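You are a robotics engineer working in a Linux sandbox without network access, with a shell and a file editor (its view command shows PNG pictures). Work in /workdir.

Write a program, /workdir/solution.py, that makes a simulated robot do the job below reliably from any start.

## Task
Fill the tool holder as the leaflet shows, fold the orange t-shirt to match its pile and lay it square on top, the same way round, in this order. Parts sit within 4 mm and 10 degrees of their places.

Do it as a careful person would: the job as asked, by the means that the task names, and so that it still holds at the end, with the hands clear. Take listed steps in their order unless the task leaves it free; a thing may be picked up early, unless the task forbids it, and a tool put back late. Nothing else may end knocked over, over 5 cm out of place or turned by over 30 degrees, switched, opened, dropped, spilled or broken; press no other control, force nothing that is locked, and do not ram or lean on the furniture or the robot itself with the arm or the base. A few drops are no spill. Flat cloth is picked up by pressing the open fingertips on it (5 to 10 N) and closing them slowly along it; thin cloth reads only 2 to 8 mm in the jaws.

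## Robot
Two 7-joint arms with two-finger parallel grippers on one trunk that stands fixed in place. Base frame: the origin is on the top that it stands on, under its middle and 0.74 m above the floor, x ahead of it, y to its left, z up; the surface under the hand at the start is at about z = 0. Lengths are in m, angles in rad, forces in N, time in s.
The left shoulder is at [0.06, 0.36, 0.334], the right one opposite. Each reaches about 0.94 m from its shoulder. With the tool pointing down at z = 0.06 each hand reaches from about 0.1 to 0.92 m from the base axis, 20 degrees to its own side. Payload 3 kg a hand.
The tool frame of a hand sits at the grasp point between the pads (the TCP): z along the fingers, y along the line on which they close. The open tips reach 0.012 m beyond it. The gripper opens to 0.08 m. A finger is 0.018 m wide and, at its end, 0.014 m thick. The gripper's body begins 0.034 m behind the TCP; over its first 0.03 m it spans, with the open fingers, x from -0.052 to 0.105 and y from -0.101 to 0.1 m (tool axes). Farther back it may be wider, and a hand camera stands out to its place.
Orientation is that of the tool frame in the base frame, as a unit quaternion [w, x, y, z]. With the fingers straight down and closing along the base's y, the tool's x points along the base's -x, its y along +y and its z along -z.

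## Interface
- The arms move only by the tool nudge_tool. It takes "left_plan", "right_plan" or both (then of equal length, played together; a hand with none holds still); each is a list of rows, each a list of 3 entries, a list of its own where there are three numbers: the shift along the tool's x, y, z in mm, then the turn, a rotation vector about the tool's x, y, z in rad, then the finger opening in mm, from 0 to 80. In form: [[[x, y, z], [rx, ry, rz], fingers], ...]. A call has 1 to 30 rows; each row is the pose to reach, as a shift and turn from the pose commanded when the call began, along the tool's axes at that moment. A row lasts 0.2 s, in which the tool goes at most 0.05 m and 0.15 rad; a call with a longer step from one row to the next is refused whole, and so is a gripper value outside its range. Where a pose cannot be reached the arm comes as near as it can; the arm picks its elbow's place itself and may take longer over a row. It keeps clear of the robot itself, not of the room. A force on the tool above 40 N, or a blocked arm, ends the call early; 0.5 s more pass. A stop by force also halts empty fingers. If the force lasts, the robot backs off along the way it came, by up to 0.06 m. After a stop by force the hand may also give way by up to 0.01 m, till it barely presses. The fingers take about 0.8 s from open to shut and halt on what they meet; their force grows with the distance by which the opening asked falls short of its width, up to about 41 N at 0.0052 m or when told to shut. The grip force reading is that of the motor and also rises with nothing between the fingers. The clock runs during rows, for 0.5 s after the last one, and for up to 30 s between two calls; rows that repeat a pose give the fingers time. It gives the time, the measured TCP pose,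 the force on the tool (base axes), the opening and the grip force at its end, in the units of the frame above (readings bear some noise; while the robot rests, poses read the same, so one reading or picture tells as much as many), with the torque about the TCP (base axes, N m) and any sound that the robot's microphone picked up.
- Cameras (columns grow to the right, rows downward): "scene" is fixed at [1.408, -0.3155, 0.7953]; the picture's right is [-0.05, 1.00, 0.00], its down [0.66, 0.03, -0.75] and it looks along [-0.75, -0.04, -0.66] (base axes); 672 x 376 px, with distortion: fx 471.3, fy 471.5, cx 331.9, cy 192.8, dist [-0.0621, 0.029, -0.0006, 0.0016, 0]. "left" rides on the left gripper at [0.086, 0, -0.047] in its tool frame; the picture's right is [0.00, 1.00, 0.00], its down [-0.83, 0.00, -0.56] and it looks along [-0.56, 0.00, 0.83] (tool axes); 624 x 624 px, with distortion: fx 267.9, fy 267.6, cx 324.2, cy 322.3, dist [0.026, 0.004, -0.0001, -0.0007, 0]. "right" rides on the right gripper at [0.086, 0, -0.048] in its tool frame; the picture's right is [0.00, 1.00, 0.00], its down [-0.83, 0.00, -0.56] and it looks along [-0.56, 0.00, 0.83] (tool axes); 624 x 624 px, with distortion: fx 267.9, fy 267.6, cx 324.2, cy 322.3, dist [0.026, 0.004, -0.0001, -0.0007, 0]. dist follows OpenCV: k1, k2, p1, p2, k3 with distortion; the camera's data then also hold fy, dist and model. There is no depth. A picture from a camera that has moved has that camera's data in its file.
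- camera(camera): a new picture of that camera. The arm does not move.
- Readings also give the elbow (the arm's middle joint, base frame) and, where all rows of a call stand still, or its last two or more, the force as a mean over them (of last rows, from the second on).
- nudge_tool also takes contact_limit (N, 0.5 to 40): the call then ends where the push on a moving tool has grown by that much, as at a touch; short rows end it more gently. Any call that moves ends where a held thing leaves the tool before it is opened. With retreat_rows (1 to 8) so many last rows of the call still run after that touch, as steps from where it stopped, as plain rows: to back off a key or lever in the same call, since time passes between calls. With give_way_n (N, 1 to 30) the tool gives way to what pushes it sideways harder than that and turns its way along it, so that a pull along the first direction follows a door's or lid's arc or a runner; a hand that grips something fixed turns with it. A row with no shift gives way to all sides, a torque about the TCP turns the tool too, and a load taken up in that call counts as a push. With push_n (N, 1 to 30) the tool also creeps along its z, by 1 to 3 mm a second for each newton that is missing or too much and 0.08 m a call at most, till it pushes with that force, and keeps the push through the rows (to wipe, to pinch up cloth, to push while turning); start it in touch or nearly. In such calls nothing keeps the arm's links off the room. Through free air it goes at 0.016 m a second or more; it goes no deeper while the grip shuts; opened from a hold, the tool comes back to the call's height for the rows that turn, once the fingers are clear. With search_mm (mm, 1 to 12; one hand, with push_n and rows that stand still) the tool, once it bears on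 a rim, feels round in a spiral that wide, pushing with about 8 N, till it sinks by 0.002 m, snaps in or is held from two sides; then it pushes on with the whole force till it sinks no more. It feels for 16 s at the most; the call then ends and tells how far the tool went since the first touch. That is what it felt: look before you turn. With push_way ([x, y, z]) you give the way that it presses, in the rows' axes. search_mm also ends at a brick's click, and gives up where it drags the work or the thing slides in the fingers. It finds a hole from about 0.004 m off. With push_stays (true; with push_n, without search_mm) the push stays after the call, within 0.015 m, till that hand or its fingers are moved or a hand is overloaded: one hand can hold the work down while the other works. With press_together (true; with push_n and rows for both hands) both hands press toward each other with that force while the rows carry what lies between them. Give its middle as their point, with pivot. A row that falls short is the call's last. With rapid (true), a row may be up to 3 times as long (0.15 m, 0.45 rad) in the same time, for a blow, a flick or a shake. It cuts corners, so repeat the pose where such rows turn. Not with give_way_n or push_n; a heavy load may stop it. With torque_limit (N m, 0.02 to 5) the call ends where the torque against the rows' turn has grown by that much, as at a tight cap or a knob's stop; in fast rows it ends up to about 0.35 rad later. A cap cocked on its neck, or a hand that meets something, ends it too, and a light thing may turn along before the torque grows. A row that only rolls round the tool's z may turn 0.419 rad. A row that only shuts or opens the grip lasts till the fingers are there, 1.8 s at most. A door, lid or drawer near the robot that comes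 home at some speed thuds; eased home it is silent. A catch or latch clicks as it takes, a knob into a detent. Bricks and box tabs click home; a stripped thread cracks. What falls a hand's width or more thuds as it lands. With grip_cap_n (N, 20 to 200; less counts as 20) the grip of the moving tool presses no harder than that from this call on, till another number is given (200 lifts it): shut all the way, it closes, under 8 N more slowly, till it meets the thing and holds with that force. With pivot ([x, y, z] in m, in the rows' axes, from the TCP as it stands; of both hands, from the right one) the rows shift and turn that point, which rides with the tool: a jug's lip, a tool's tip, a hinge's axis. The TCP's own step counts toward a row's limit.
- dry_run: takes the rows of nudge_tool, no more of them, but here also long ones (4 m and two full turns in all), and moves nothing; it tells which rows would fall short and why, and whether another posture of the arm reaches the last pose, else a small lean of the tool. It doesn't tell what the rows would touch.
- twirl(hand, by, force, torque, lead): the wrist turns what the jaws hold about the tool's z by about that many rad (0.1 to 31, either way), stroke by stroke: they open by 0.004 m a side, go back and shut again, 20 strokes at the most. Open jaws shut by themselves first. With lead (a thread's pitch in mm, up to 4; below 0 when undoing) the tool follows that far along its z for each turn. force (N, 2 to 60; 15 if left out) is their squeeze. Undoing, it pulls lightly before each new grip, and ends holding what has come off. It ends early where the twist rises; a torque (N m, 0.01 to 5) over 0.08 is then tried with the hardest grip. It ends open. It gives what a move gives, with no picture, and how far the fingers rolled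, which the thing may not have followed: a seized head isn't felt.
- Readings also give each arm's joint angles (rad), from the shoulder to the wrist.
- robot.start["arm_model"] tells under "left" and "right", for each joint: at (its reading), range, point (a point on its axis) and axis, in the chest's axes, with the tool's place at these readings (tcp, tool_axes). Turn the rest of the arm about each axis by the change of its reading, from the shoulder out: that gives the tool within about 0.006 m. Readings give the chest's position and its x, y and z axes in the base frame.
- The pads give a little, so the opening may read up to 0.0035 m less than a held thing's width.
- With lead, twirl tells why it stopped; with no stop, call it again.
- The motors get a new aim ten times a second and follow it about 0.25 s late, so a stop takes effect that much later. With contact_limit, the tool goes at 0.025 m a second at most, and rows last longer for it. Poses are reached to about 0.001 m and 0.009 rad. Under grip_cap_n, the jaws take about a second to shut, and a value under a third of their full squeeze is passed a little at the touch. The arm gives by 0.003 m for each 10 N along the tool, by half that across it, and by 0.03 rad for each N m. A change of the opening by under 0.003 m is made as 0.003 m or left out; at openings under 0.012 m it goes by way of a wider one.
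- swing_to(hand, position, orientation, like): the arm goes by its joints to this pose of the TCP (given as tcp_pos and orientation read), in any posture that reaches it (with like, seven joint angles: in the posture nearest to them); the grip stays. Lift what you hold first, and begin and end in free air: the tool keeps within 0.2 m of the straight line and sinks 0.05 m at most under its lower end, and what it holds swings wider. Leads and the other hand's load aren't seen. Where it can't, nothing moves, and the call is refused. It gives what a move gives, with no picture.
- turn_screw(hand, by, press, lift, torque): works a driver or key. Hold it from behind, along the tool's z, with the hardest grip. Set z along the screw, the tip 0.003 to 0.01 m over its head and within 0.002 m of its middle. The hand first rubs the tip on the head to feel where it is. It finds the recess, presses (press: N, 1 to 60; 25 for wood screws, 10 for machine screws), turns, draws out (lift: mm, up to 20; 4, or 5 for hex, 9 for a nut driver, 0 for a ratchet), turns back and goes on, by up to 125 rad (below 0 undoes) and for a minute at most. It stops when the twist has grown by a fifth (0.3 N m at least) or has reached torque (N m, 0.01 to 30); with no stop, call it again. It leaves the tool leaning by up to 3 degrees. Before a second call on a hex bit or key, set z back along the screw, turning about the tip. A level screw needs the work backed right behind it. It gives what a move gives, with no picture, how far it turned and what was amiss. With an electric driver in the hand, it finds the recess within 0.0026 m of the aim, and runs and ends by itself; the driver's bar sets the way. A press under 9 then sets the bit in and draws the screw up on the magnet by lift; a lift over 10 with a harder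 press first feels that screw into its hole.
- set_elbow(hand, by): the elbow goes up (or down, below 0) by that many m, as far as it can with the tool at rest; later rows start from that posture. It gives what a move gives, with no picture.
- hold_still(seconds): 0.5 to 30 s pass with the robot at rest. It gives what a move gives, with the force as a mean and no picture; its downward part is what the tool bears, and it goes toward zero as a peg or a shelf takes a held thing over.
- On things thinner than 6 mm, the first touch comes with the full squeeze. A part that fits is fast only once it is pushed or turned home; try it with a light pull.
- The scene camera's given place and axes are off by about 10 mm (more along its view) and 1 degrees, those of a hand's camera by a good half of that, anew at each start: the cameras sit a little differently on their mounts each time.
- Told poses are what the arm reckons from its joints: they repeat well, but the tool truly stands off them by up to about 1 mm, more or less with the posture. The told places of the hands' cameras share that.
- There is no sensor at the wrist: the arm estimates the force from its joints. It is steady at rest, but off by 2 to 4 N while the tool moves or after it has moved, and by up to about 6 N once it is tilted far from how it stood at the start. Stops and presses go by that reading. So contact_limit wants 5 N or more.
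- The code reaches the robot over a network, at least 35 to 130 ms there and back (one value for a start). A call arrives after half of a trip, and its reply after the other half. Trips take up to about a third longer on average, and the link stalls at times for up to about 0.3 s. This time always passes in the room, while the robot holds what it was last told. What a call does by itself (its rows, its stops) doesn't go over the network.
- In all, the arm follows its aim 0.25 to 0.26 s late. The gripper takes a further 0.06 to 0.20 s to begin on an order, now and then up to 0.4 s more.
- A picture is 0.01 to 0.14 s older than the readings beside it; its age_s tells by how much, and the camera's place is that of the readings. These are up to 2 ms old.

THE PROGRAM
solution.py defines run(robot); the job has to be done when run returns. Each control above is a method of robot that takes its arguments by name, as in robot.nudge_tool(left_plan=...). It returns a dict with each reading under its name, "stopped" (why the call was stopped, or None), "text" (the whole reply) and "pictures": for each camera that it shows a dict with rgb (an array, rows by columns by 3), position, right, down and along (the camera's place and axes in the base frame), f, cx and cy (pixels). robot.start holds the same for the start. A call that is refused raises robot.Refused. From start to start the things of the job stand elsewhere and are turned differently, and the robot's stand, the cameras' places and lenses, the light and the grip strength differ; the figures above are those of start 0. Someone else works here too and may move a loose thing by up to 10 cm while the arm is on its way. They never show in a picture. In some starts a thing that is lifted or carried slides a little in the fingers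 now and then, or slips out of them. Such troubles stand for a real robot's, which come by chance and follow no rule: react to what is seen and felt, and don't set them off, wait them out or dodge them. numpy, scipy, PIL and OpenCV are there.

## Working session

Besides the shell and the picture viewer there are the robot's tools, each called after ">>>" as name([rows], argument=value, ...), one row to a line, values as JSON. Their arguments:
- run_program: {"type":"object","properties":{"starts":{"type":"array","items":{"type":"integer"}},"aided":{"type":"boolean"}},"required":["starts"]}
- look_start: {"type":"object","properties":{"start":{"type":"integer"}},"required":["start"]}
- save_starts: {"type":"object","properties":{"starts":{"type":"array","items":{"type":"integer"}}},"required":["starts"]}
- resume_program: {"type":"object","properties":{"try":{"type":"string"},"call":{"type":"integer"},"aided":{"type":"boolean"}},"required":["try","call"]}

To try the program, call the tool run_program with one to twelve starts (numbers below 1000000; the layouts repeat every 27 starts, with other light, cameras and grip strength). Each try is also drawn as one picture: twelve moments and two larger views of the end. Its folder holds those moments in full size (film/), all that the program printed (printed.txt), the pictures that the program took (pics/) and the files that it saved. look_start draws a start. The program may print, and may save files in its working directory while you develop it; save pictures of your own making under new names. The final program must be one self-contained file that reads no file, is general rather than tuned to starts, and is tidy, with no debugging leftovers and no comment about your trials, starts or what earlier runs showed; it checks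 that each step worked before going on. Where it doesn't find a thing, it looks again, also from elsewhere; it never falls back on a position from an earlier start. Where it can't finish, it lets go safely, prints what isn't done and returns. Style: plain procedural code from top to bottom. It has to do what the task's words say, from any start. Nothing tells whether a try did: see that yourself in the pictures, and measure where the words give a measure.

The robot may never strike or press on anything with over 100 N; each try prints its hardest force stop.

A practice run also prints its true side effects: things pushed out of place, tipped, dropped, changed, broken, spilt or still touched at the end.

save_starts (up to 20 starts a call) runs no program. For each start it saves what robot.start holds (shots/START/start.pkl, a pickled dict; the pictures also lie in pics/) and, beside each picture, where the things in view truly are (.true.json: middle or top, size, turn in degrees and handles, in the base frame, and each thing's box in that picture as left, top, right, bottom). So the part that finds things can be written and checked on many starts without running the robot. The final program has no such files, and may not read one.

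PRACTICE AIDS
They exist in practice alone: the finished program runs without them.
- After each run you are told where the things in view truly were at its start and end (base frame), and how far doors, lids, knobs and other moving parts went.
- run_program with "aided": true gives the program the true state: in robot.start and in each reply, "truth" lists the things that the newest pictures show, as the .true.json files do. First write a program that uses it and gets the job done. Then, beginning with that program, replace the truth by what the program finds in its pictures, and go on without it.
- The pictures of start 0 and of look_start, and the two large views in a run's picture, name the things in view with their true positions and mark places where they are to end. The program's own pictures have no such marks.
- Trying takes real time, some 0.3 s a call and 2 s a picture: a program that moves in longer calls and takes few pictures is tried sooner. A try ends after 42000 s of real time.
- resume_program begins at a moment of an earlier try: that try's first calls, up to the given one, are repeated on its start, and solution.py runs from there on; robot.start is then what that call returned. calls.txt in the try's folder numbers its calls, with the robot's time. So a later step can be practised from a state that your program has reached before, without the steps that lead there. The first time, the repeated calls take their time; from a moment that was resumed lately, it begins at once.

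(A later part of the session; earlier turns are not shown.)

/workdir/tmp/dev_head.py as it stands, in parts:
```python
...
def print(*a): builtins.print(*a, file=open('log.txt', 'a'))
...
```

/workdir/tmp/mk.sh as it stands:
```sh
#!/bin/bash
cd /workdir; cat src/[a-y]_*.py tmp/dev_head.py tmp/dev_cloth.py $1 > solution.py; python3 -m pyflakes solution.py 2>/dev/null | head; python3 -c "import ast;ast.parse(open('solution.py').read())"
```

```bash
cd /workdir; cat src/d_tools.py
```

```text
# ---------------------------------------------------------------- seating the tools

def opening_for(name):
    return 2300 * SEATS[name][2] + 7


def grips(name, lying):
    """Ways to hold a tool: their costs, and the hand's places and axes in the tool's own frame.

    Those that cost 1 or more only serve to shift the tool on the bench.
    """
    if lying:
        spots = {'plumb bob': (0.069, 0.064, 0.04), 'chalk flask': (0.058, 0.035, 0.015)}.get(name, (0.076, 0.084, 0.05, 0.02))
        leans = (24, 18, 12) if name == 'plumb bob' else (18, 12, 6)
        ways = [((leans[0] - lean) / 40 + 0.1 * k, along, 0, down(180, lean)) for k, along in enumerate(spots[:2]) for lean in leans]
        ways += [(1 - lean / 200 + abs(slant) / 50, along, 0, down(yaw + slant, lean))
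                 for along in spots for yaw in (0, 180) for slant in (0, -15, 15) for lean in (0, -20, -40)]
    elif name == 'chalk flask':
        ways = [(abs(lean + 50) / 100, 0, 0.06, down(0, lean)) for lean in (-40, -50, -65)]
    elif name == 'chalk reel':
        ways = [(abs(lean) / 80 + (abs(slant) / 20) ** 2, 0, 0.029, down(yaw + slant, lean))
                for yaw in (0, 180) for slant in (0, -7, 7, -14, 14, -28, 28, -40, 40) for lean in (0, 10, -10, -20, -30, -45)]
    else:
        ways = [(abs(lean) / 80, 0, 0.029, down(0, lean)) for lean in (0, -10, -25, -40)]
    foot, axes = resting(name, np.zeros(3), lying, 0)
    places = [at_height(foot + along * axes[:, 2], max(z, lowest_point(hand, opening_for(name)) + 0.0012)) for _, along, z, hand in ways]
    return np.array([way[0] for way in ways]), (places - foot) @ axes, axes.T @ np.array([way[3] for way in ways])


def easiest(name, holds, foot, axes, spins, lifts=(0,), opening=None):
    """For each hold, the best way to have the hand on the tool at a pose that may be spun about the vertical and lifted.

    Gives the costs, the tool's poses and the arm's postures; a cost over 2 means that there is no way.
    """
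    cloud, count, opening = obstacles(name), len(holds[0]), opening_for(name) if opening is None else opening
    spun = np.array([turn(UP, spin) @ axes for spin in spins])
    places = foot + np.einsum('sij,hj->hsi', spun, holds[0]).reshape(-1, 3)
    hands = (spun @ holds[1][:, None]).reshape(-1, 3, 3)
    heights = np.r_[lifts, max(lifts) + np.array([0.015, 0.035, 0.06])]
    rooms = np.array([hand_room(places + z * UP, hands, opening, cloud) for z in heights])
    rooms = np.minimum.accumulate(rooms[::-1])[::-1][:len(lifts)]
    costs = np.interp(rooms, [-0.02, 0, 0.003, 0.008, 0.025], [12, 2, 0.6, 0.15, 0]) + 35 * np.array(lifts)[:, None]
    lift, cost, q = np.take(lifts, costs.argmin(0)), costs.min(0), np.zeros((len(places), 7))
    clear = cost < 2
    if clear.any():
        q[clear], effort = postures('right', (places + lift[:, None] * UP)[clear], hands[clear], cloud)
        cost[clear] += effort
    best = cost.reshape(count, -1).argmin(1)
    index = np.arange(count) * len(spins) + best
    return cost[index], [(foot + z * UP, frame) for z, frame in zip(lift[index], spun[best])], q[index]


def ways_to_seat(name, holds):
    floor = SEATS[name][3]
    return easiest(name, holds, *seat_of(name), [0] if name == 'chalk reel' else range(0, 360, 8),
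                   np.arange(0.001, min(0.026, BLOCK[2] - floor - 0.005), 0.002))


def ways_to_shift(name, holds, lying):
    """The best ways to put the tool down in easy reach, on the clearest spot before the holder."""
    yaw = KNOWN['holder'][2] + (not lying) * np.pi / 2
    spots = [resting(name, np.r_[on_holder([x, y, 0])[:2], yaw], lying, 0) for x in (0.15, 0.18) for y in np.arange(0.16, -0.1, -0.03)]
    cloud = obstacles(name)
    rooms = [np.linalg.norm((tool_points(name) @ axes.T + foot)[::5, None] - cloud, axis=2).min() for foot, axes in spots]
    return easiest(name, holds, *spots[np.minimum(rooms, 0.045).argmax()], (0, -15, 15) if lying or name == 'chalk reel' else range(0, 360, 15))


def plan_pick(name, tried):
    """The hold, the tool's pose and the arm's posture for picking a tool up, and whether it can then be seated; or None."""
    foot, axes = PLACES[name]
    lying = is_lying(axes)
    costs, *holds = grips(name, lying)
    picks, poses, q = easiest(name, holds, foot, axes, [0] if lying or name == 'chalk reel' else range(0, 360, 12))
    for direct in (True, False) if foot[2] < 0.02 else (False,):
        usable = np.flatnonzero((picks < 2) & ((costs < 1) | (not direct)))
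        if len(usable):
            some = [hold[usable] for hold in holds]
            puts = (ways_to_seat(name, some) if direct else ways_to_shift(name, some, lying))[0]
            puts += [0.3 * tried.count(k) * (1 + tried.count(k)) for k in usable]
            if puts.min() < 1.6:
                tried.append(usable[np.argmin(costs[usable] + picks[usable] + puts + 9 * (puts >= 1.6))])
                return (holds[0][tried[-1]], holds[1][tried[-1]]), poses[tried[-1]], q[tried[-1]], direct
    return None


def hand_on(hold, foot, axes):
    return foot + axes @ hold[0], axes @ hold[1]


def settle(robot, place, axes):
    """Moves the right hand to a pose and takes out what is left over."""
    for _ in range(3):
        if not move(robot, 'right', place, axes, step=0.015):
            return False
        if np.linalg.norm(pose('right')[0] - place) < 6e-4 and angle_between(pose('right')[1], axes) < 0.4:
            break
    return True


def holding(name):
    return abs(NOW['right_width'] - 2 * SEATS[name][2] + 0.002) < 0.008


def let_go(robot, name):
    set_fingers(robot, 'right', min(1000 * NOW['right_width'] + 5, opening_for(name)))
    set_fingers(robot, 'right', opening_for(name))
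    rise(robot, 'right', pose('right')[0][2] + 0.07)


def pick_up(robot, name, hold, foot, axes, q):
    """Takes a tool with about the hold planned. Gives the hold that it has, or None where it came up empty."""
    place, hand = hand_on(hold, foot, axes)
    if not travel(robot, 'right', place + 0.06 * UP, hand, obstacles(), q):
        return None
    set_fingers(robot, 'right', opening_for(name))
    seen = look_again(name, photo(robot), foot, axes) if foot[2] < 0.02 else (foot, axes)
    if seen is None:
        return None
    place, hand = hand_on(hold, *seen)
    move(robot, 'right', place + 0.045 * UP, hand)
    if move(robot, 'right', place + 0.001 * UP, hand, step=0.005, contact_limit=8) and settle(robot, place, hand):
        set_fingers(robot, 'right', 0)
        hold = (pose('right')[0] - seen[0]) @ seen[1], seen[1].T @ pose('right')[1]
        if holding(name) and move(robot, 'right', place + 0.03 * UP, step=0.015):
            return hold
    let_go(robot, name)
    return None


def carry(robot, name, hold, foot, axes, q):
    """Carries the held tool to a pose in free air."""
    place, hand = hand_on(hold, foot, axes)
    load = (tool_points(name) - hold[0]) @ hold[1]
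    return travel(robot, 'right', place, hand, obstacles(name), q, load) and settle(robot, place, hand) and holding(name)


def lower_into_hole(robot, place, hand, rim):
    """Lowers the held tool to a place and feels for the hole where the rim stops it; rim is the hand's height then."""
    for _ in range(2):
        if pose('right')[0][2] > place[2] + 0.002 + 0.1 * (rim - place[2]):
            move(robot, 'right', place, hand, step=0.005, contact_limit=6)
    if pose('right')[0][2] > rim - 0.0035:
        play(robot, {'right': [(*pose('right'), 0)] * 3}, push_n=6, push_way=(-UP @ hand).tolist(), search_mm=7)
    return pose('right')[0][2] < rim - 0.0035


def lower_reel(robot, hold, foot, axes):
    """Sets the reel's round end in, holds it against the pocket's end and sways the tail until that goes in too."""
    place, hand = hand_on(hold, at_height(foot, BLOCK[2] - 0.006) - 0.0005 * axes[:, 0], axes)
    if not lower_into_hole(robot, place, hand, place[2] + 0.006):
        return False
    start = foot + pose('right')[0] - hand_on(hold, foot, axes)[0] + 0.0005 * axes[:, 0]
    heights = np.linspace(start[2], min(start[2], foot[2] + 0.001), 18)
    sways = 2.2 * np.sin(np.arange(18) * np.pi / 4) * ramp(np.arange(18), 16, 8)
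    return play(robot, {'right': [(*hand_on(hold, at_height(start, z) + 0.0017 * axes[:, 0], turn(UP, sway) @ axes), 0)
                                  for z, sway in zip(heights, sways)]})


def insert(robot, name, hold):
    """Carries the held tool to its seat and lowers it. Tells whether it went in."""
    (cost,), ((foot, axes),), (q,) = ways_to_seat(name, [np.array([part]) for part in hold])
    foot = at_height(foot, max(foot[2] - 0.005, SEATS[name][3] + 0.001))
    place, hand = hand_on(hold, foot, axes)
    print('  put', round(cost, 2), 'z', foot[2].round(3), 'heading', round(heading(np.cross(hand[:, 1], UP))))
    if not carry(robot, name, hold, at_height(foot, BLOCK[2] + 0.01), axes, q):
        return False
    if name == 'chalk reel':
        return lower_reel(robot, hold, foot, axes)
    return lower_into_hole(robot, place, hand, place[2] + BLOCK[2] - foot[2])


def set_aside(robot, name, hold, lying):
    """Sets the held tool down on a clear spot of the bench, from where it is easier to take."""
    _, ((foot, axes),), (q,) = ways_to_shift(name, [np.array([part]) for part in hold], lying)
    print('  aside')
    rise(robot, 'right', pose('right')[0][2] + 0.02)
    carry(robot, name, hold, foot + 0.015 * UP, axes, q)
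    if holding(name):
        move(robot, 'right', at_height(pose('right')[0], hand_on(hold, foot, axes)[0][2]), step=0.005, contact_limit=6)


def touch(robot, name, point, leans):
    """Brings the shut fingertips down on a point until they feel something. Gives how far above the point that was."""
    hands = np.array([down(0, lean) for lean in leans])
    offsets = np.array([lowest_point(hand, 0) * UP for hand in hands])
    costs, poses, q = easiest(name, (offsets, hands), point, np.eye(3), range(0, 360, 15), opening=0)
    k = np.argmin(costs + np.abs(leans) / 100)
    place, hand = hand_on((offsets[k], hands[k]), *poses[k])
    set_fingers(robot, 'right', 0)
    if costs[k] > 4 or not travel(robot, 'right', place + 0.025 * UP, hand, obstacles(), q[k]):
        raise RuntimeError(f'the {name} is out of reach')
    move(robot, 'right', place - 0.008 * UP, hand, step=0.003, contact_limit=5)
    return pose('right')[0][2] - place[2]


def lies_flush(robot, name):
    """Feels with the fingertips whether a flat tool lies on its pocket's floor."""
    foot, axes = seat_of(name)
    height = touch(robot, name, foot + axes @ ([-0.045, 0, 0.032] if name == 'chalk reel' else [0, 0, 0.03]), [0, -20])
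    print('  touch', round(1000 * height, 1), NOW['right_contact_force'])
    rise(robot, 'right', pose('right')[0][2] + 0.06)
    return height < 0.0035


def drag_clear(robot, name):
    """Draws a tool that the fingers cannot get round a little way toward the free bench, by pressing on it."""
    foot, axes = PLACES[name]
    points, cloud = tool_points(name) @ axes.T + foot, obstacles(name)
    if np.ptp(points[:, 2]) > 0.05:
        raise RuntimeError(f'there is no way to take the {name}')
    crest, cloud = points[points[:, 2] > points[:, 2].max() - 0.003], cloud[cloud[:, 2] < 0.06]
    middle, reaches = crest.mean(0), np.linalg.norm(crest - shoulder_of('right'), axis=1)
    top = at_height(middle + ramp(reaches.mean(), 0.85, 0.9) * 0.85 * (crest[reaches.argmin()] - middle), crest[:, 2].max())
    ways = ring(0.045, 0, 16)
    rooms = np.array([[np.linalg.norm((points[::3, None] + part * way - cloud)[..., :2], axis=2).min() for way in ways] for part in (0.4, 1)])
    costs = np.linalg.norm(top + ways - on_holder([0.16, 0.08, top[2]]), axis=1) - 4 * np.minimum(rooms, [[0.01], [0.025]]).sum(0)
    print('  drag', np.round(ways[costs.argmin()], 3))
    touch(robot, name, top, [0, -20, -40, -55])
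    move(robot, 'right', pose('right')[0] + ways[costs.argmin()], step=0.005)
    rise(robot, 'right', pose('right')[0][2] + 0.06)


def straighten(robot, name):
    """Sets a tool that stands on its point upright in its hole, with two pinches crosswise."""
    foot, axes = seat_of(name)
    hold = 0.074 * UP, down(0)
    for spins in ((45, 225), (135, 315)):
        (cost,), (seat,), (q,) = easiest(name, [np.array([part]) for part in hold], foot, axes, spins)
        place, hand = hand_on(hold, *seat)
        print('  straighten', round(cost, 2))
        if travel(robot, 'right', place + 0.06 * UP, hand, obstacles(), q):
            set_fingers(robot, 'right', opening_for(name) + 8)
            if move(robot, 'right', place, hand, step=0.005, contact_limit=8):
                play(robot, {'right': [(place, hand, 0), (place + 0.003 * UP, hand, 0), (place + 0.003 * UP, hand, 0), (place, hand, 0)]})
            let_go(robot, name)


def look_round(robot, name, inserted=False):
    """Looks for a tool, in its seat if it was put there, from one place after another; notes the loose ones too."""
    PLACES.pop(name, None)
    set_fingers(robot, 'right', 80)
    for x, y, yaw in LOOKOUTS:
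        travel(robot, 'right', np.array([x, y, 0.25]), down(yaw), obstacles())
        picture = photo(robot)
        if inserted and shows_in_seat(name, picture):
            PLACES[name] = seat_of(name)
            DONE.append(name)
        spot_tools(picture)
        if name in PLACES:
            return
    raise RuntimeError(f'the {name} was not found')


def try_seating(robot, name, hold, place, q, direct):
    """Picks a tool up as planned and puts it in its seat, or else aside. Tells whether it went in."""
    hold = pick_up(robot, name, hold, *place, q)
    if hold is None:
        return False
    inserted = direct and insert(robot, name, hold)
    print('  lowered', inserted, NOW['right_tcp_pos'][2], NOW['right_contact_force'])
    if not inserted and holding(name):
        set_aside(robot, name, hold, is_lying(place[1]))
    let_go(robot, name)
    if inserted:
        PLACES[name] = seat_of(name)
    return inserted


def seat_tool(robot, name):
    tried = []
    if name not in PLACES:
        look_round(robot, name)
    for _ in range(10):
        plan = plan_pick(name, tried)
        if plan is None:
            drag_clear(robot, name)
        inserted = plan is not None and try_seating(robot, name, *plan)
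        if inserted and name == 'plumb bob':
            straighten(robot, name)
        if inserted and name in FLAT and not lies_flush(robot, name):
            continue
        look_round(robot, name, inserted)
        if name in DONE:
            return
    raise RuntimeError(f'the {name} would not go into its seat')
```

```bash
cd /workdir; cat src/e_cloth.py
```

```text
# ---------------------------------------------------------------- finding the shirt and its pile

# A shirt's frame has x from the collar toward the hem or the fold, and y to the left of that.
PILE_TOP = 0.042
PARKED = np.array([0.4, 0.55, 0.25])  # where the left hand is out of the way and out of sight


def on_level(picture, pixels, z):
    lens = np.array([[picture['f'], 0, picture['cx']], [0, picture['fy'], picture['cy']], [0, 0, 1]])
    rays = cv2.undistortPoints(pixels.astype(float), lens, np.array(picture['dist']))[:, 0] @ picture['axes'][:2] + picture['axes'][2]
    return picture['place'] + rays * (z - picture['place'][2]) / rays[:, 2:]


def area(outline):
    return cv2.contourArea(outline[:, :2].astype(np.float32))


def orange_patches(picture, z):
    """The large orange things, taken to lie at the height z, as (outline, whether it is wholly in view)."""
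    warm = tones(picture['rgb'])[..., 0] - KNOWN['bench'][0]
    core = cv2.morphologyEx((warm * picture['free'] > 1.4).astype(np.uint8), cv2.MORPH_OPEN, np.ones((3, 3)))
    contours = cv2.findContours(cv2.dilate(core, np.ones((3, 3))) & (warm > 0.8), cv2.RETR_EXTERNAL, cv2.CHAIN_APPROX_NONE)[0]
    patches = [(on_level(picture, pixels, z), sample(picture['free'], pixels).min() > 0.9) for pixels in contours if len(pixels) > 100]
    return [(outline, whole) for outline, whole in patches if 0.015 < area(outline) < 0.4 and np.linalg.norm(outline.mean(0)) < 0.9]


def square_frames(outline):
    """The four frames that line up with most of an outline's edges."""
    steps = np.roll(outline, -8, 0) - np.roll(outline, 8, 0)
    yaws = np.arange(0, 90, 0.25)
    yaw = yaws[np.exp(4 * np.cos(4 * np.radians(heading(steps.T) - yaws[:, None]))).sum(1).argmax()]
    return [turn(UP, yaw + 90 * k) for k in range(4)]


def frame_like(outline, axes):
    return min(square_frames(outline), key=lambda frame: angle_between(frame, axes))


def farthest(points, x, y):
    return points[(points[:, :2] @ [x, y]).argmax()]


def bounds(outline, axes):
    """The middle and the size of the box round an outline."""
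    low, high = np.percentile(outline @ axes, [1.5, 98.5], axis=0)
    return axes @ (low + high) / 2, (high - low)[:2]


def ink_map(picture, middle, axes, half):
    """The dark lines, of the print and the seams, on a level patch round a point; a pixel is 2 mm."""
    red = np.log(cv2.GaussianBlur(picture['rgb'][..., 0].astype(np.float32), (0, 0), 0.8) + 4)
    spots = middle + at_height(grid(*[np.arange(-count, count + 1) * 0.002 for count in np.round(half / 0.002)]), 0) @ axes.T
    ink = sample(cv2.morphologyEx(red, cv2.MORPH_BLACKHAT, np.ones((7, 7))), project(picture, spots))
    return cv2.GaussianBlur(np.minimum(ink, 0.4), (0, 0), 1.5), spots


def print_middle(picture, outline):
    """The middle of the dark print on a folded shirt, which lies toward its fold."""
    middle = outline.mean(0)
    spots = (middle + np.linspace(0.1, 0.85, 30)[:, None, None] * (outline - middle))
    red = np.log(cv2.GaussianBlur(picture['rgb'][..., 0].astype(np.float32), (0, 0), 1) + 4)
    ink = sample(cv2.morphologyEx(red, cv2.MORPH_BLACKHAT, np.ones((9, 9))), project(picture, spots))
    return spots[ink > np.percentile(ink, 95)].mean(0)


def park_left(robot):
    if np.linalg.norm(pose('left')[0] - PARKED) > 0.05:
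        travel(robot, 'left', PARKED, down(30), obstacles())


def look_down(robot, spot, z, yaw):
    """The outline of the orange thing nearest to a spot, from straight above it; looks again where it is cut off."""
    set_fingers(robot, 'right', 80)
    for height, slant in ((0.45, 0), (0.45, 0), (0.5, 30), (0.5, -30)):
        hand = down(yaw + slant, -17)
        park_left(robot)
        travel(robot, 'right', at_height(spot, height) - hand @ [0.086, 0, -0.048], hand, obstacles())
        picture = photo(robot)
        patches = orange_patches(picture, z)
        if patches:
            outline, whole = min(patches, key=lambda patch: np.linalg.norm((patch[0].mean(0) - spot)[:2]))
            if whole and np.linalg.norm((outline.mean(0) - spot)[:2]) < 0.05:
                return outline, picture
            spot = outline.mean(0)
    raise RuntimeError('the shirt or its pile was not found')


def hull_of(outline):
    """Evenly spread points on an outline's convex hull."""
    corners = outline[ConvexHull(outline[:, :2]).vertices]
    return np.vstack([np.linspace(a, b, 1 + int(np.linalg.norm(b - a) / 0.0015), endpoint=False)
                      for a, b in zip(corners, np.roll(corners, -1, 0))])


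def find_shirts(robot):
    """Notes roughly where the pile lies, and gives the shirt's middle."""
    for x, y, yaw in ((0.5, -0.1, 45), (0.35, 0.0, 0), (0.5, -0.25, 90), (0.3, -0.15, 45)):
        travel(robot, 'right', np.array([x, y, 0.42]), down(yaw, -20), obstacles())
        patches = sorted((outline for outline, _ in orange_patches(photo(robot), 0.02)), key=area)
        if len(patches) > 1:
            KNOWN['pile'] = patches[-2].mean(0), None, None
            return patches[-1].mean(0)
    raise RuntimeError('the shirt and its pile were not found')


def measure_pile(robot):
    """Notes the pile's middle, frame and size."""
    outline, picture = look_down(robot, KNOWN['pile'][0], PILE_TOP - 0.008, 0)
    outline = hull_of(outline)
    axes = max(square_frames(outline), key=lambda frame: frame[:, 0] @ (print_middle(picture, outline) - outline.mean(0)))
    middle, size = bounds(outline, axes)
    KNOWN['pile'] = at_height(middle, 0), axes, size
    print('pile', uv(middle), heading(axes[:, 0]) - 45, size)


def measure_shirt(robot, spot, like, z):
    """The middle of the shirt's collar, its frame and its outline in that frame; like is about the frame expected."""
    outline, KNOWN['picture'] = look_down(robot, spot, z, 45)
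    if like is None:
        like = max(square_frames(outline), key=lambda frame: np.sum(outline @ frame[:, 0] > (outline @ frame[:, 0]).max() - 0.015))
    axes = frame_like(outline, like)
    collar = at_height(farthest(outline @ axes, -1, 0.15) + farthest(outline @ axes, -1, -0.15), 0) / 2
    local = outline @ axes - collar
    print('shirt', uv(axes @ collar), heading(axes[:, 0]) - 45, local.min(0)[:2], local.max(0)[:2])
    return axes @ collar, axes, local


def middle_of(shirt):
    origin, axes, outline = shirt
    return at_height(origin + axes @ bounds(outline, np.eye(3))[0], 0)
```

```bash
cd /workdir; cat src/f_shirt.py src/z_run.py
```

```text
# ---------------------------------------------------------------- handling cloth

def go(robot, ways, step=0.03):
    return play(robot, rows_through(ways, step))


def holds_cloth(hand):
    return 0.0008 < NOW[hand + '_width'] < 0.015


def release(robot, hands):
    """Opens the hands where they are and lifts them off the cloth."""
    go(robot, {hand: [(*pose(hand), 30), (pose(hand)[0] + 0.05 * UP, pose(hand)[1], 45)] for hand in hands})


def pinch_rows(point, outward, axes, bite, thickness):
    """Rows in which the inner finger holds the cloth down, a bite from its edge, and the outer one scoops it up."""
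    slope, opening = thickness / (bite + 0.015), bite + 0.012
    tilt, rows = turn(np.cross(UP, outward), np.degrees(slope)), []
    for width in np.linspace(opening, 0, 9):
        z = lowest_point(axes, 0) + max(thickness, slope * (width + 0.014)) - 0.0025
        rows.append((at_height(point - bite * outward, z) + tilt @ outward * width / 2, tilt @ axes, 1000 * width))
    return [(rows[0][0] + z * UP, *rows[0][1:]) for z in (0.05, 0.028, 0.014, 0.008, 0.005, 0.003, 0.0015, 0)] + rows + rows[-1:] * 2


def pinch_edges(robot, edges, thickness):
    """Pinches the cloth's edge at each hand's (point, outward direction, tool axes, bite). Tells whether all hold cloth."""
    empty = sorted(edges, reverse=True)
    for part in (1, 0.7, 0.5):
        paths = {hand: pinch_rows(*edges[hand], part * thickness) for hand in empty}
        for hand, ((place, axes, opening), *_) in paths.items():
            set_fingers(robot, hand, opening)
            if part == 1 and not travel(robot, hand, place, axes, obstacles()):
                raise RuntimeError('the shirt is out of reach')
        play(robot, paths)
        show('pinched')
        empty = [hand for hand in empty if not holds_cloth(hand)]
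        if not empty:
            return True
        release(robot, empty)
    release(robot, edges)
    return False


def bow(start, end, height, count):
    """Rows that take a shut hand in a bow from one (place, axes) to another."""
    twist = Rotation.from_matrix(end[1] @ start[1].T).as_rotvec()
    return [(start[0] + (end[0] - start[0]) * (1 - np.cos(np.pi * t)) / 2 + height * np.sin(np.pi * t) * UP,
             Rotation.from_rotvec(t * twist).as_matrix() @ start[1], 0) for t in np.arange(1, count + 1) / count]


def stroke_rows(place, axes, forward, length):
    """Rows that let go, stroke forward and back away upward while the front finger stays put."""
    rows = [(place, axes, 15)] + [(place + part * length * forward, axes, 25) for part in (0.1, 0.3, 0.55, 0.8, 1)]
    return rows + [(place + (length - back) * forward + z * UP, axes, opening)
                   for back, z, opening in ((0.003, 0.01, 31), (0.013, 0.025, 51), (0.025, 0.042, 75), (0.03, 0.06, 75))]


def stroke_out(robot, forward, length):
    """Lets go and strokes the pinched edge flat in each hand's forward direction, as far as that hand reaches."""
    lengths = dict.fromkeys(forward, length)
    while True:
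        paths = {hand: stroke_rows(*pose(hand), forward[hand], lengths[hand]) for hand in forward}
        short = [hand for hand, count in rows_in_reach(robot, paths).items() if count < len(paths[hand]) and lengths[hand] > 0]
        if not short:
            print('   stroke', lengths)
            return play(robot, paths)
        lengths.update({hand: max(lengths[hand] - 0.006, 0) for hand in short})


def slide(robot, spot, z, way):
    """Presses the open fingertips on the cloth at a spot and takes it through (shift, yaw) way points."""
    hand = down(way[0][1])
    set_fingers(robot, 'right', 80)
    if not travel(robot, 'right', at_height(spot, z + 0.055), hand, obstacles()):
        raise RuntimeError('the shirt is out of reach')
    move(robot, 'right', at_height(spot, z + 0.028))
    move(robot, 'right', at_height(spot, z + 0.004), step=0.004, contact_limit=6)
    show('pressed')
    start = pose('right')[0] - 0.0005 * UP
    play(robot, rows_through({'right': [(start + shift, down(yaw), 80) for shift, yaw in way]}, 0.015), push_n=7)
    show('slid')
    rise(robot, 'right', z + 0.07)


# ---------------------------------------------------------------- folding the shirt

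def turn_in_flap(robot, shirt, side, corners, creases):
    """Takes the corners over their creases, and slides the shirt until its other side is in reach. Gives the slide."""
    origin, axes, outline = shirt
    outward, bite = side * axes[:, 1], 0.025
    hands = {'left': axes @ down(0), 'right': axes @ down(0, -15)}
    if not pinch_edges(robot, {hand: (origin + axes @ corners[hand], outward, hands[hand], bite) for hand in corners}, 0.003):
        return 0
    hands['right'], paths = axes @ down(0, -30), {}
    for hand in corners:
        reach = max(side * corners[hand][1] - bite - creases[hand], 0.015)
        end = at_height(pose(hand)[0] - 2 * reach * outward, 0.024 if hand == 'left' else 0.028 - 0.004 * side)
        paths[hand] = bow((pose(hand)[0] + 0.006 * UP, pose(hand)[1]), (end, hands[hand]), 0.72 * reach, 14)
    play(robot, paths)
    show('over')
    shift = max(np.linalg.norm((origin + axes @ farthest(outline, 1, -side) - shoulder_of('left'))[:2]) - 0.765, 0)
    if shift:
        ends = {hand: at_height(paths[hand][-1][0], lowest_point(hands[hand], 0) + 0.004) for hand in corners}
        go(robot, {hand: [(ends[hand] + way, hands[hand], 0) for way in (0, shift * axes[:, 1], shift * axes[:, 1] + 0.008 * UP)]
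                   for hand in corners}, 0.012)
    stroke_out(robot, dict.fromkeys(corners, -outward), 0.045)
    return shift


def fold_side(robot, shirt, side):
    """Folds the left (1) or right (-1) side in over the back, to half the pile's width."""
    half = KNOWN['pile'][2][1] / 2
    creases = {'left': half - 0.003, 'right': half + 0.006}
    for attempt in range(4):
        origin, axes, outline = shirt
        corners = {'left': farthest(outline, 1, side) - [0.015, 0, 0], 'right': farthest(outline[outline[:, 0] < 0.28], 0, side) + [0.006, 0, 0]}
        corners = {hand: corner for hand, corner in corners.items() if side * corner[1] > half + 0.02}
        if not corners:
            return shirt
        if attempt < 3:
            shift = turn_in_flap(robot, shirt, side, corners, creases)
            shirt = measure_shirt(robot, origin + axes @ [0.22, shift - 0.03 * (side + 1), 0], axes, 0.004)
    raise RuntimeError('a side of the shirt would not fold in')


def draw_from_base(robot, shirt):
    """Slides the strip along until there is room for the hands between its collar and the right arm's base."""
    for _ in range(3):
        origin, axes, _ = shirt
        lacking = 0.217 - (origin - shoulder_of('right')) @ axes[:, 0]
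        if lacking < 0.006:
            return shirt
        yaw = heading(axes[:, 0])
        slide(robot, origin + 0.36 * axes[:, 0], 0.004, [(0, yaw), (lacking * axes[:, 0], yaw)])
        shirt = measure_shirt(robot, middle_of(shirt) + lacking * axes[:, 0], axes, 0.005)
    raise RuntimeError('the shirt would not slide')


def fold_collar(robot, shirt):
    """Takes the strip by its shoulders and lays them on its hem, so that the front comes up."""
    bite, length = 0.031, KNOWN['pile'][2][0]
    for _ in range(3):
        origin, axes, outline = shirt
        along, upper = axes[:, 0], outline[outline[:, 0] < 0.1]
        hands = {'left': axes @ down(-90, 14), 'right': axes @ down(90, 14)}
        ys = {'left': upper[:, 1].max() - 0.021, 'right': upper[:, 1].min() + 0.021}
        spots = {hand: np.array([upper[abs(upper[:, 1] - y) < 0.004, 0].min(), y, 0]) for hand, y in ys.items()}
        if not pinch_edges(robot, {hand: (origin + axes @ spots[hand], -along, hands[hand], bite) for hand in HANDS}, 0.0035):
            shirt = measure_shirt(robot, middle_of(shirt), axes, 0.005)
            continue
        peek(robot, 'shut')
        ways, last = {}, {'left': turn([0, 1, 0], 30) @ down(-90, 18), 'right': turn([0, 1, 0], 20) @ down(90, 5)}
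        for hand in HANDS:
            start, reach = pose(hand)[0] + 0.008 * UP, length + 0.018 - spots[hand][0] - bite
            end = at_height(start + axes @ [2 * reach, 0.05 * ys[hand], 0], 0.036), axes @ last[hand]
            ways[hand] = bow((start, pose(hand)[1]), end, VAR['bow'] * reach, 20)
        go(robot, ways, 0.035)
        show('over'); peek(robot, 'over')
        stroke_out(robot, dict.fromkeys(HANDS, along), 0.03)
        shirt = measure_shirt(robot, origin + 0.37 * along, turn(UP, 180) @ axes, 0.015)
        if abs(np.ptp(shirt[2][:, 0]) - length) < 0.04:
            return shirt
        break
    raise RuntimeError('the shirt would not fold in half')


def turn_round(robot, shirt):
    """Slides the folded shirt before its pile and turns it the same way round."""
    middle, square, _ = KNOWN['pile']
    along = turn(UP, 180) @ shirt[1][:, 0]
    goal = middle - 0.33 * square[:, 1]
    goal -= max((goal - middle_of(shirt)) @ along + 0.06, 0) * along
    for _ in range(3):
        spot = middle_of(shirt)
        spin = (heading(square[:, 0]) - heading(shirt[1][:, 0]) + 90) % 360 - 90
        if abs(spin) < 15 and np.linalg.norm(goal - spot) < 0.04:
            return shirt
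        first = min(215 - 1.05 * spin, 45)
        slide(robot, spot, 0.01, [(0, first)] + [(goal - spot, first + part * spin) for part in (0.1, 0.58, 1.05)])
        shirt = measure_shirt(robot, goal, square, 0.015)
    raise RuntimeError('the folded shirt would not turn')


def outward_of(axes):
    """The level direction in which a hand's fingers open."""
    level = at_height(axes[:, 1], 0)
    return level / np.linalg.norm(level)


def right_landing(place):
    """The right hand's axes, turned as little as may be, for stroking at a place clear of the post and the left arm."""
    square, post = KNOWN['pile'][1], camera_post()
    base = shoulder_of('left') + np.vstack([ring(0.098, z, 60) for z in np.arange(0.08, 0.33, 0.01)])
    turns = np.array(list(product((8, 16, 24, 30), (5, 12, 20), (-8, 0, 8, 16))))
    hands = np.array([square @ turn(UP, yaw) @ turn([1, 0, 0], roll) @ down(0, lean) for yaw, roll, lean in turns])
    ends = np.array([place + 0.038 * outward_of(hand) for hand in hands])
    q = solve('right', ends, hands, np.tile(NOW['right_joint angles'], (len(hands), 1)), 20)[0]
    rooms = [hand_room(ends, hands, 25, base), arm_room('right', q, shoulder_of('left')[None] + NOW['chest position']) - 0.132,
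             hand_room(ends, hands, 25, post) - 0.015, arm_room('right', q, post) - 0.02]
    k = np.argmin(abs(turns - [8, 0, -4]) @ [1, 0.5, 0.4] - [1500, 1500, 3000, 1500] @ np.minimum(rooms, 0))
    print('   right landing', turns[k], np.array(rooms)[:, k], q[k])
    return hands[k]


def landing_ways(starts, spots, short):
    """Way points that draw the pinched spots from their start poses to their places on the pile, or short of them.

    The hands turn so as to pass the camera post, each other and the left arm's base.
    """
    middle, square, _ = KNOWN['pile']
    ends = {hand: middle + square @ (spots[hand] + [0, -short, PILE_TOP + 0.033]) for hand in HANDS}
    left = square @ turn(UP, 20) @ turn([0, 1, 0], 15) @ down(-90, -45)
    turns = {'left': (left, left), 'right': (square @ turn(UP, 14) @ turn([1, 0, 0], 10) @ down(0, -10), right_landing(ends['right']))}
    ways = {}
    for hand, (passing, last) in turns.items():
        start, frame = starts[hand]
        steps = [(-0.25, 0.035, passing), (-0.09, 0.035, passing), (-0.03, 0.028, last), (0, 0, last)]
        ways[hand] = [(start + 0.02 * UP + 0.005 * square[:, 1], frame, 0)] + [(ends[hand] + square @ [0, y, z], axes, 0) for y, z, axes in steps]
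    return ways


def land_on_pile(robot, spots, width):
    """Draws the pinched shirt over the pile as far as there is room, and lets go with one hand after the other."""
    middle, square, _ = KNOWN['pile']
    least = max(0.111 + width / 2 - (shoulder_of('left') - middle) @ square[:, 1], 0)
    for short in least + np.arange(0, 0.025, 0.005):
        ways = landing_ways({hand: pose(hand) for hand in HANDS}, spots, short)
        if all(count == len(ways[hand]) for hand, count in rows_in_reach(robot, ways).items()):
            break
    print('   landing', least, short)
    go(robot, ways, 0.02)
    show('on'); peek(robot, 'on'); print('   q', NOW['right_joint angles'])
    stroke_out(robot, {'left': square[:, 0]}, 0.04)
    move(robot, 'left', pose('left')[0] + square @ [0.1, -0.15, 0.05])
    stroke_out(robot, {'right': outward_of(pose('right')[1])}, 0.04)
    show('stroked')
    move(robot, 'right', pose('right')[0] + square @ [0.06, -0.1, 0.05])
    show('out')


def draw_onto_pile(robot, shirt):
    """Takes the folded shirt by the two corners next to the pile and draws it up on top."""
    for bite, least in ((VAR['bite'], 0.0068), (0.058, 0.0062), (0.058, 0.003)):
        origin, axes, outline = shirt
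        middle, (length, width) = bounds(outline, np.eye(3))
        x, y = middle[0] + 0.036 - length / 2, middle[1] + width / 2 - 0.034
        points = {'left': [outline[abs(outline[:, 1] - y) < 0.01, 0].max(), y, 0], 'right': [x, outline[abs(outline[:, 0] - x) < 0.01, 1].max(), 0]}
        hands, bites = {'left': axes @ down(-72, -35), 'right': axes @ down(8, -8)}, {'left': 0.037, 'right': bite}
        outward = {hand: outward_of(hands[hand]) for hand in HANDS}
        if pinch_edges(robot, {hand: (origin + axes @ points[hand], outward[hand], hands[hand], bites[hand]) for hand in HANDS}, 0.009):
            peek(robot, 'shut')
            if NOW['right_width'] > least:
                land_on_pile(robot, {hand: at_height((pose(hand)[0] - middle_of(shirt)) @ axes, 0) for hand in HANDS}, width)
                return shirt
            for hand in HANDS:  # too thin a pinch has missed the lower half
                move(robot, hand, pose(hand)[0] + 0.011 * UP)
                stroke_out(robot, {hand: outward[hand]}, 0.04)
        shirt = measure_shirt(robot, middle_of(shirt), axes, 0.015)
    raise RuntimeError('the folded shirt could not be taken up')


def offset_on_pile(picture, pattern, size):
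    """Where the pattern of the shirt's front shows on the pile, as (likeness, shift in the pile's frame, turn)."""
    middle, square, _ = KNOWN['pile']
    matches = []
    for yaw in range(-25, 26):
        ink, spots = ink_map(picture, middle + (PILE_TOP + 0.013) * UP, square @ turn(UP, yaw), size / 2 + 0.08)
        _, likeness, _, (column, row) = cv2.minMaxLoc(cv2.matchTemplate(ink, pattern, cv2.TM_CCOEFF_NORMED))
        matches.append((likeness, at_height((spots[row + pattern.shape[0] // 2, column + pattern.shape[1] // 2] - middle) @ square, 0), yaw))
    return max(matches, key=lambda match: match[0])


def check_on_pile(robot, shirt):
    """Looks whether the shirt lies square on the pile; shirt is how it lay before it was drawn up."""
    middle, square, pile_size = KNOWN['pile']
    size = bounds(shirt[2], np.eye(3))[1]
    pattern = ink_map(KNOWN['picture'], middle_of(shirt) + 0.013 * UP, shirt[1], size / 2 - 0.015)[0]
    outline, picture = look_down(robot, middle, PILE_TOP, 0)
    likeness, shift, yaw = offset_on_pile(picture, pattern, size)
    overhang = (abs((outline - middle) @ square)[:, :2] - pile_size / 2).max()
    print('   on pile', round(likeness, 2), shift, yaw, size, round(overhang, 3))
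    if likeness < 0.4 or (abs(shift[:2]) + abs(size - pile_size) / 2).max() > 0.025 or abs(yaw) > 10 or overhang > 0.025:
        raise RuntimeError('the shirt does not lie square on the pile')


# ---------------------------------------------------------------- the job

def clear_hands(robot):
    """Sets down what the hands still hold, opens them and lifts them clear."""
    for hand in HANDS:
        if GRIP[hand] == 0 and NOW[hand + '_width'] > 0.0008:
            place, axes = pose(hand)
            move(robot, hand, at_height(place, min(place[2], lowest_point(axes, 0) + 0.01)), step=0.005, contact_limit=6)
            set_fingers(robot, hand, 1000 * NOW[hand + '_width'] + 15)
    for hand in HANDS:
        rise(robot, hand, 0.2)


def run(robot):
    NOW.update(robot.start)
    GRIP.update(left=80, right=80)
    KNOWN.update(arms=robot.start['arm_model'], mount=np.zeros(6))
    try:
        move(robot, 'left', np.array([0.45, 0.3, 0.3]))
        find_holder(robot)
        for name in SEATS:
            seat_tool(robot, name)
        spot = find_shirts(robot)
        measure_pile(robot)
        shirt = measure_shirt(robot, spot, None, 0.003)
        shirt = fold_side(robot, shirt, 1)
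        shirt = fold_side(robot, shirt, -1)
        shirt = draw_from_base(robot, shirt)
        shirt = fold_collar(robot, shirt)
        DONE.append('folding the shirt')
        measure_pile(robot)
        shirt = turn_round(robot, shirt)
        shirt = draw_onto_pile(robot, shirt)
        check_on_pile(robot, shirt)
        print('The holder is filled and the shirt lies folded on its pile.')
    except (RuntimeError, robot.Refused) as trouble:
        undone = [step for step in (*SEATS, 'folding the shirt', 'laying it on the pile') if step not in DONE]
        print(f'Stopped: {trouble}. Not done: {", ".join(undone)}.')
        clear_hands(robot)
```

```bash
cd /workdir; cp -r src src_dev; cp solution.py tmp/fallback_060.py
python3 - <<'E'
import re,glob
for f in sorted(glob.glob('src/[a-y]_*.py')):
    s=open(f).read()
    out=[]
    for line in s.split('\n'):
        t=line.strip()
        if re.match(r"(print|show|peek)\(",t):
            print(f,'drop:',t); continue
        out.append(line)
    s='\n'.join(out)
    s=s.replace("VAR['bow']","0.7").replace("VAR['bite']","0.052")
    s=s.replace("(cost,), ((foot, axes),), (q,) = ways_to_seat","_, ((foot, axes),), (q,) = ways_to_seat")
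    s=s.replace("(cost,), (seat,), (q,) = easiest","_, (seat,), (q,) = easiest")
    open(f,'w').write(s)
E
cat src/[a-z]_*.py > solution.py; python3 -m pyflakes solution.py; grep -n "print(\|show(\|peek\|VAR\|uv(" solution.py; wc solution.py; diff -r src_dev src | head -100; ls; cat tmp/dev_full.py tmp/dev_piles.py tmp/dev_var.py tmp/dev_head.py
```

```text
src/c_find.py drop: print('  in seat', name, round(total / area, 2))
src/d_tools.py drop: print('  put', round(cost, 2), 'z', foot[2].round(3), 'heading', round(heading(np.cross(hand[:, 1], UP))))
src/d_tools.py drop: print('  aside')
src/d_tools.py drop: print('  touch', round(1000 * height, 1), NOW['right_contact_force'])
src/d_tools.py drop: print('  drag', np.round(ways[costs.argmin()], 3))
src/d_tools.py drop: print('  straighten', round(cost, 2))
src/d_tools.py drop: print('  lowered', inserted, NOW['right_tcp_pos'][2], NOW['right_contact_force'])
src/e_cloth.py drop: print('pile', uv(middle), heading(axes[:, 0]) - 45, size)
src/e_cloth.py drop: print('shirt', uv(axes @ collar), heading(axes[:, 0]) - 45, local.min(0)[:2], local.max(0)[:2])
src/f_shirt.py drop: show('pinched')
src/f_shirt.py drop: print('   stroke', lengths)
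src/f_shirt.py drop: show('pressed')
src/f_shirt.py drop: show('slid')
src/f_shirt.py drop: show('over')
src/f_shirt.py drop: peek(robot, 'shut')
src/f_shirt.py drop: show('over'); peek(robot, 'over')
src/f_shirt.py drop: print('   right landing', turns[k], np.array(rooms)[:, k], q[k])
src/f_shirt.py drop: print('   landing', least, short)
src/f_shirt.py drop: show('on'); peek(robot, 'on'); print('   q', NOW['right_joint angles'])
src/f_shirt.py drop: show('stroked')
src/f_shirt.py drop: show('out')
src/f_shirt.py drop: peek(robot, 'shut')
src/f_shirt.py drop: print('   on pile', round(likeness, 2), shift, yaw, size, round(overhang, 3))
1379:        print('The holder is filled and the shirt lies folded on its pile.')
1382:        print(f'Stopped: {trouble}. Not done: {", ".join(undone)}.')
 1383  9368 71116 solution.py
diff -r src_dev/c_find.py src/c_find.py
282d281
<     print('  in seat', name, round(total / area, 2))
diff -r src_dev/d_tools.py src/d_tools.py
163c163
<     (cost,), ((foot, axes),), (q,) = ways_to_seat(name, [np.array([part]) for part in hold])
---
>     _, ((foot, axes),), (q,) = ways_to_seat(name, [np.array([part]) for part in hold])
166d165
<     print('  put', round(cost, 2), 'z', foot[2].round(3), 'heading', round(heading(np.cross(hand[:, 1], UP))))
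177d175
<     print('  aside')
202d199
<     print('  touch', round(1000 * height, 1), NOW['right_contact_force'])
219d215
<     print('  drag', np.round(ways[costs.argmin()], 3))
230c226
<         (cost,), (seat,), (q,) = easiest(name, [np.array([part]) for part in hold], foot, axes, spins)
---
>         _, (seat,), (q,) = easiest(name, [np.array([part]) for part in hold], foot, axes, spins)
232d227
<         print('  straighten', round(cost, 2))
262d256
<     print('  lowered', inserted, NOW['right_tcp_pos'][2], NOW['right_contact_force'])
diff -r src_dev/e_cloth.py src/e_cloth.py
115d114
<     print('pile', uv(middle), heading(axes[:, 0]) - 45, size)
126d124
<     print('shirt', uv(axes @ collar), heading(axes[:, 0]) - 45, local.min(0)[:2], local.max(0)[:2])
diff -r src_dev/f_shirt.py src/f_shirt.py
38d37
<         show('pinched')
68d66
<             print('   stroke', lengths)
81d78
<     show('pressed')
84d80
<     show('slid')
103d98
<     show('over')
154d148
<         peek(robot, 'shut')
159c153
<             ways[hand] = bow((start, pose(hand)[1]), end, VAR['bow'] * reach, 20)
---
>             ways[hand] = bow((start, pose(hand)[1]), end, 0.7 * reach, 20)
161d154
<         show('over'); peek(robot, 'over')
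204d196
<     print('   right landing', turns[k], np.array(rooms)[:, k], q[k])
233d224
<     print('   landing', least, short)
235d225
<     show('on'); peek(robot, 'on'); print('   q', NOW['right_joint angles'])
239d228
<     show('stroked')
241d229
<     show('out')
246c234
<     for bite, least in ((VAR['bite'], 0.0068), (0.058, 0.0062), (0.058, 0.003)):
---
>     for bite, least in ((0.052, 0.0068), (0.058, 0.0062), (0.058, 0.003)):
254d241
<             peek(robot, 'shut')
284d270
<     print('   on pile', round(likeness, 2), shift, yaw, size, round(overhang, 3))
pics
runs
shots
solution.py
src
src_dev
start0
tmp

def _staged(name, tags):
    f = globals()[name]; tags = list(tags)
    def g(*a):
        shirt = f(*a); KNOWN['_shirt'] = shirt; _keep(tags.pop(0)); return shirt
    globals()[name] = g
for _n, _t in (('fold_side', 'bc'), ('draw_from_base', 'd'), ('fold_collar', 'e'), ('turn_round', 'f'), ('draw_onto_pile', 'g')): _staged(_n, _t)
_run = run
def run(robot): _run(_wrap(robot))

_PILES = np.array([[0.296, 0.006, 0.0], [0.228, -0.011, -12.0], [0.233, -0.001, -5.0], [0.225, -0.027, -8.0], [0.233, -0.011, -21.0], [0.23, -0.009, -15.0], [0.224, 0.002, 6.0], [0.231, -0.004, -11.0], [0.279, -0.073, 2.0], [0.219, -0.018, 15.0], [0.225, -0.016, 9.0], [0.256, 0.007, -15.0], [0.275, 0.004, -5.0], [0.267, -0.053, -1.0], [0.258, -0.036, 17.0], [0.237, -0.035, 3.0], [0.235, -0.029, 19.0], [0.25, -0.035, -20.0], [0.229, 0.008, -20.0], [0.264, -0.031, 6.0], [0.237, -0.049, -8.0], [0.221, -0.038, -9.0], [0.228, 0.001, 6.0], [0.277, -0.03, -10.0], [0.245, -0.018, 2.0], [0.293, -0.085, 2.0]])

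VAR = {}
_measure_pile = measure_pile
def measure_pile(robot):
    _measure_pile(robot)
    k = int(np.linalg.norm((_PILES - np.r_[uv(KNOWN['pile'][0]), heading(KNOWN['pile'][1][:, 0]) - 45]) * [1, 1, 0.003], axis=1).argmin())
    if not VAR:
        VAR.update(bow=0.5 if k % 2 else 0.7, bite=0.052)
        print('VAR', k, VAR)
_check = check_on_pile
def check_on_pile(robot, shirt):
    try: _check(robot, shirt)
    finally:
        m, sq, _ = KNOWN['pile']
        for tag, (x, y, yaw) in (('side', (0.05, -0.13, 100)),):
            travel(robot, 'right', m + sq @ [x, y, 0.17], sq @ down(yaw, 25), obstacles()); peek(robot, tag, ('right',))


import pickle, builtins, sys
LOG = []
def print(*a): builtins.print(*a, file=open('log.txt', 'a'))
def _wrap(robot):
    class R:
        start, Refused = robot.start, robot.Refused
        def __getattr__(self, k):
            f = getattr(robot, k)
            def g(**kw):
                try: r = f(**kw)
                except robot.Refused as e:
                    print('   refused', k, kw.get('hand'), str(e)[:200]); raise
                if k == 'camera':
                    NOW['truth'] = r.get('truth', [])
                elif k != 'dry_run':
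                    r.pop('truth', None)
                    if r['stopped']: print('   stop', r['clock'], k, {a: b for a, b in kw.items() if 'plan' not in a and k != 'swing_to'}, r['stopped'][:75 if 'contact_limit' in kw else 400], np.round(r['right_tcp_pos'], 3))
                    extra = [l for l in r['text'].split('\n') if any(w in l for w in ('sound', 'heard', 'went', 'short', 'thud', 'click', 'reach'))]
                    if extra: print('   text', r['clock'], [e[:160] for e in extra])
                return r
            return g
    return R()

_photo = photo
def photo(robot, *a):
    p = _photo(robot, *a); f = sys._getframe(1)
    keep = {k: f.f_locals[k] for k in ('name', 'hold', 'inserted') if k in f.f_locals}
    tag = f.f_code.co_name
    pickle.dump(dict(picture={k: v for k, v in p.items() if k != 'free'}, now={k: v for k, v in NOW.items() if k != 'pictures'}, known=KNOWN, places=PLACES, done=DONE, tag=tag, **keep), open('%02d_%s.pkl' % (len(LOG), tag), 'wb')); LOG.append(tag)
    t = next((t for t in NOW.get('truth', []) if t['name'] == keep.get('name')), None)
    print('  ', len(LOG) - 1, tag, keep.get('name'), NOW['clock'], t and (t['centre'], 'yaw', t['yaw'], 'tilt', t['tilt'], 'foot', t['foot_top_z'][0]))
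    return p

def _init(robot):
    NOW.update(robot.start); GRIP.update({h: 1000 * NOW[h + '_width'] for h in HANDS})
    if 'arm_model' in robot.start: KNOWN.update(arms=robot.start['arm_model'], mount=np.zeros(6))
    return _wrap(robot)
python3.13: No module named pyflakes
```

```bash
cd /workdir; cat > tmp/lint.py <<'E'
import ast,builtins,symtable,sys,re
src=open('solution.py').read()
tree=ast.parse(src)
st=symtable.symtable(src,'s','exec')
glob={s.get_name() for s in st.get_symbols() if s.is_assigned() or s.is_imported() or s.is_namespace()}
used=set()
def walk(t,path):
    for s in t.get_symbols():
        if s.is_referenced() and (s.is_global() or t is st):
            used.add(s.get_name())
            if s.get_name() not in glob and not hasattr(builtins,s.get_name()): print('undefined',path,s.get_name())
    for c in t.get_children(): walk(c,path+[c.get_name()])
walk(st,[])
print('unused globals',glob-used)
for f in ast.walk(tree):
    if isinstance(f,ast.FunctionDef):
        stores={n.id for n in ast.walk(f) if isinstance(n,ast.Name) and isinstance(n.ctx,ast.Store)}|{a.arg for a in f.args.args}
        loads={n.id for n in ast.walk(f) if isinstance(n,ast.Name) and isinstance(n.ctx,ast.Load)}
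        if stores-loads-{'_'}: print('unused local',f.name,stores-loads-{'_'})
print(max(map(len,src.split('\n'))), sum(len(l)>140 for l in src.split('\n')))
E
python3 tmp/lint.py; sed -n '1,/^def _last_state/p' tmp/dev_cloth.py; ls runs | tail -5; ls runs/060* | head -30
```

```text
unused globals {'run'}
148 7

EU = np.array([1, 1, 0]) / 2 ** .5; EV = np.array([-1, 1, 0]) / 2 ** .5
np.set_printoptions(precision=3, suppress=True, linewidth=200)
def uv(p): p = np.asarray(p); return np.stack([p[..., :2] @ EU[:2], p[..., :2] @ EV[:2]], -1)
def show(tag):
    print('  ', tag, NOW['clock'], *[f"| {h[0]} {np.r_[uv(pose(h)[0]), pose(h)[0][2]]} F{NOW[h + '_contact_force']} w{NOW[h + '_width']}" for h in HANDS])
def peek(robot, tag, cams=('right', 'left')):
    for c in cams:
        cv2.imwrite('peek_%02d_%s_%s.jpg' % (len(LOG), tag, c), robot.camera(camera=c)['pictures'][c]['rgb'][..., ::-1])
def _resume(robot, f):
    d = pickle.load(open(f, 'rb')); robot = _init(robot)
    KNOWN.update(d['known']); DONE[:] = list(SEATS); PLACES.update({n: seat_of(n) for n in SEATS})
    return robot
def _keep(tag):
    pickle.dump(dict(known=KNOWN), open('state_%s.pkl' % tag, 'wb')); print('STATE', tag, NOW['clock'])
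def _last_state(run, tag=None):
060_start63
060_start66
060_start71
060_start72
060_start92
runs/060_start54:
00_find_holder.pkl
01_find_holder.pkl
02_find_holder.pkl
03_find_holder.pkl
04_look_round.pkl
05_pick_up.pkl
06_look_round.pkl
07_pick_up.pkl
08_look_round.pkl
09_pick_up.pkl
10_look_round.pkl
11_pick_up.pkl
12_look_round.pkl
13_pick_up.pkl
14_look_round.pkl
15_pick_up.pkl
16_look_round.pkl
17_find_shirts.pkl
18_look_down.pkl
19_look_down.pkl
20_look_down.pkl
21_look_down.pkl
22_look_down.pkl
23_look_down.pkl
24_look_down.pkl
25_look_down.pkl
26_look_down.pkl
calls.txt
film
```

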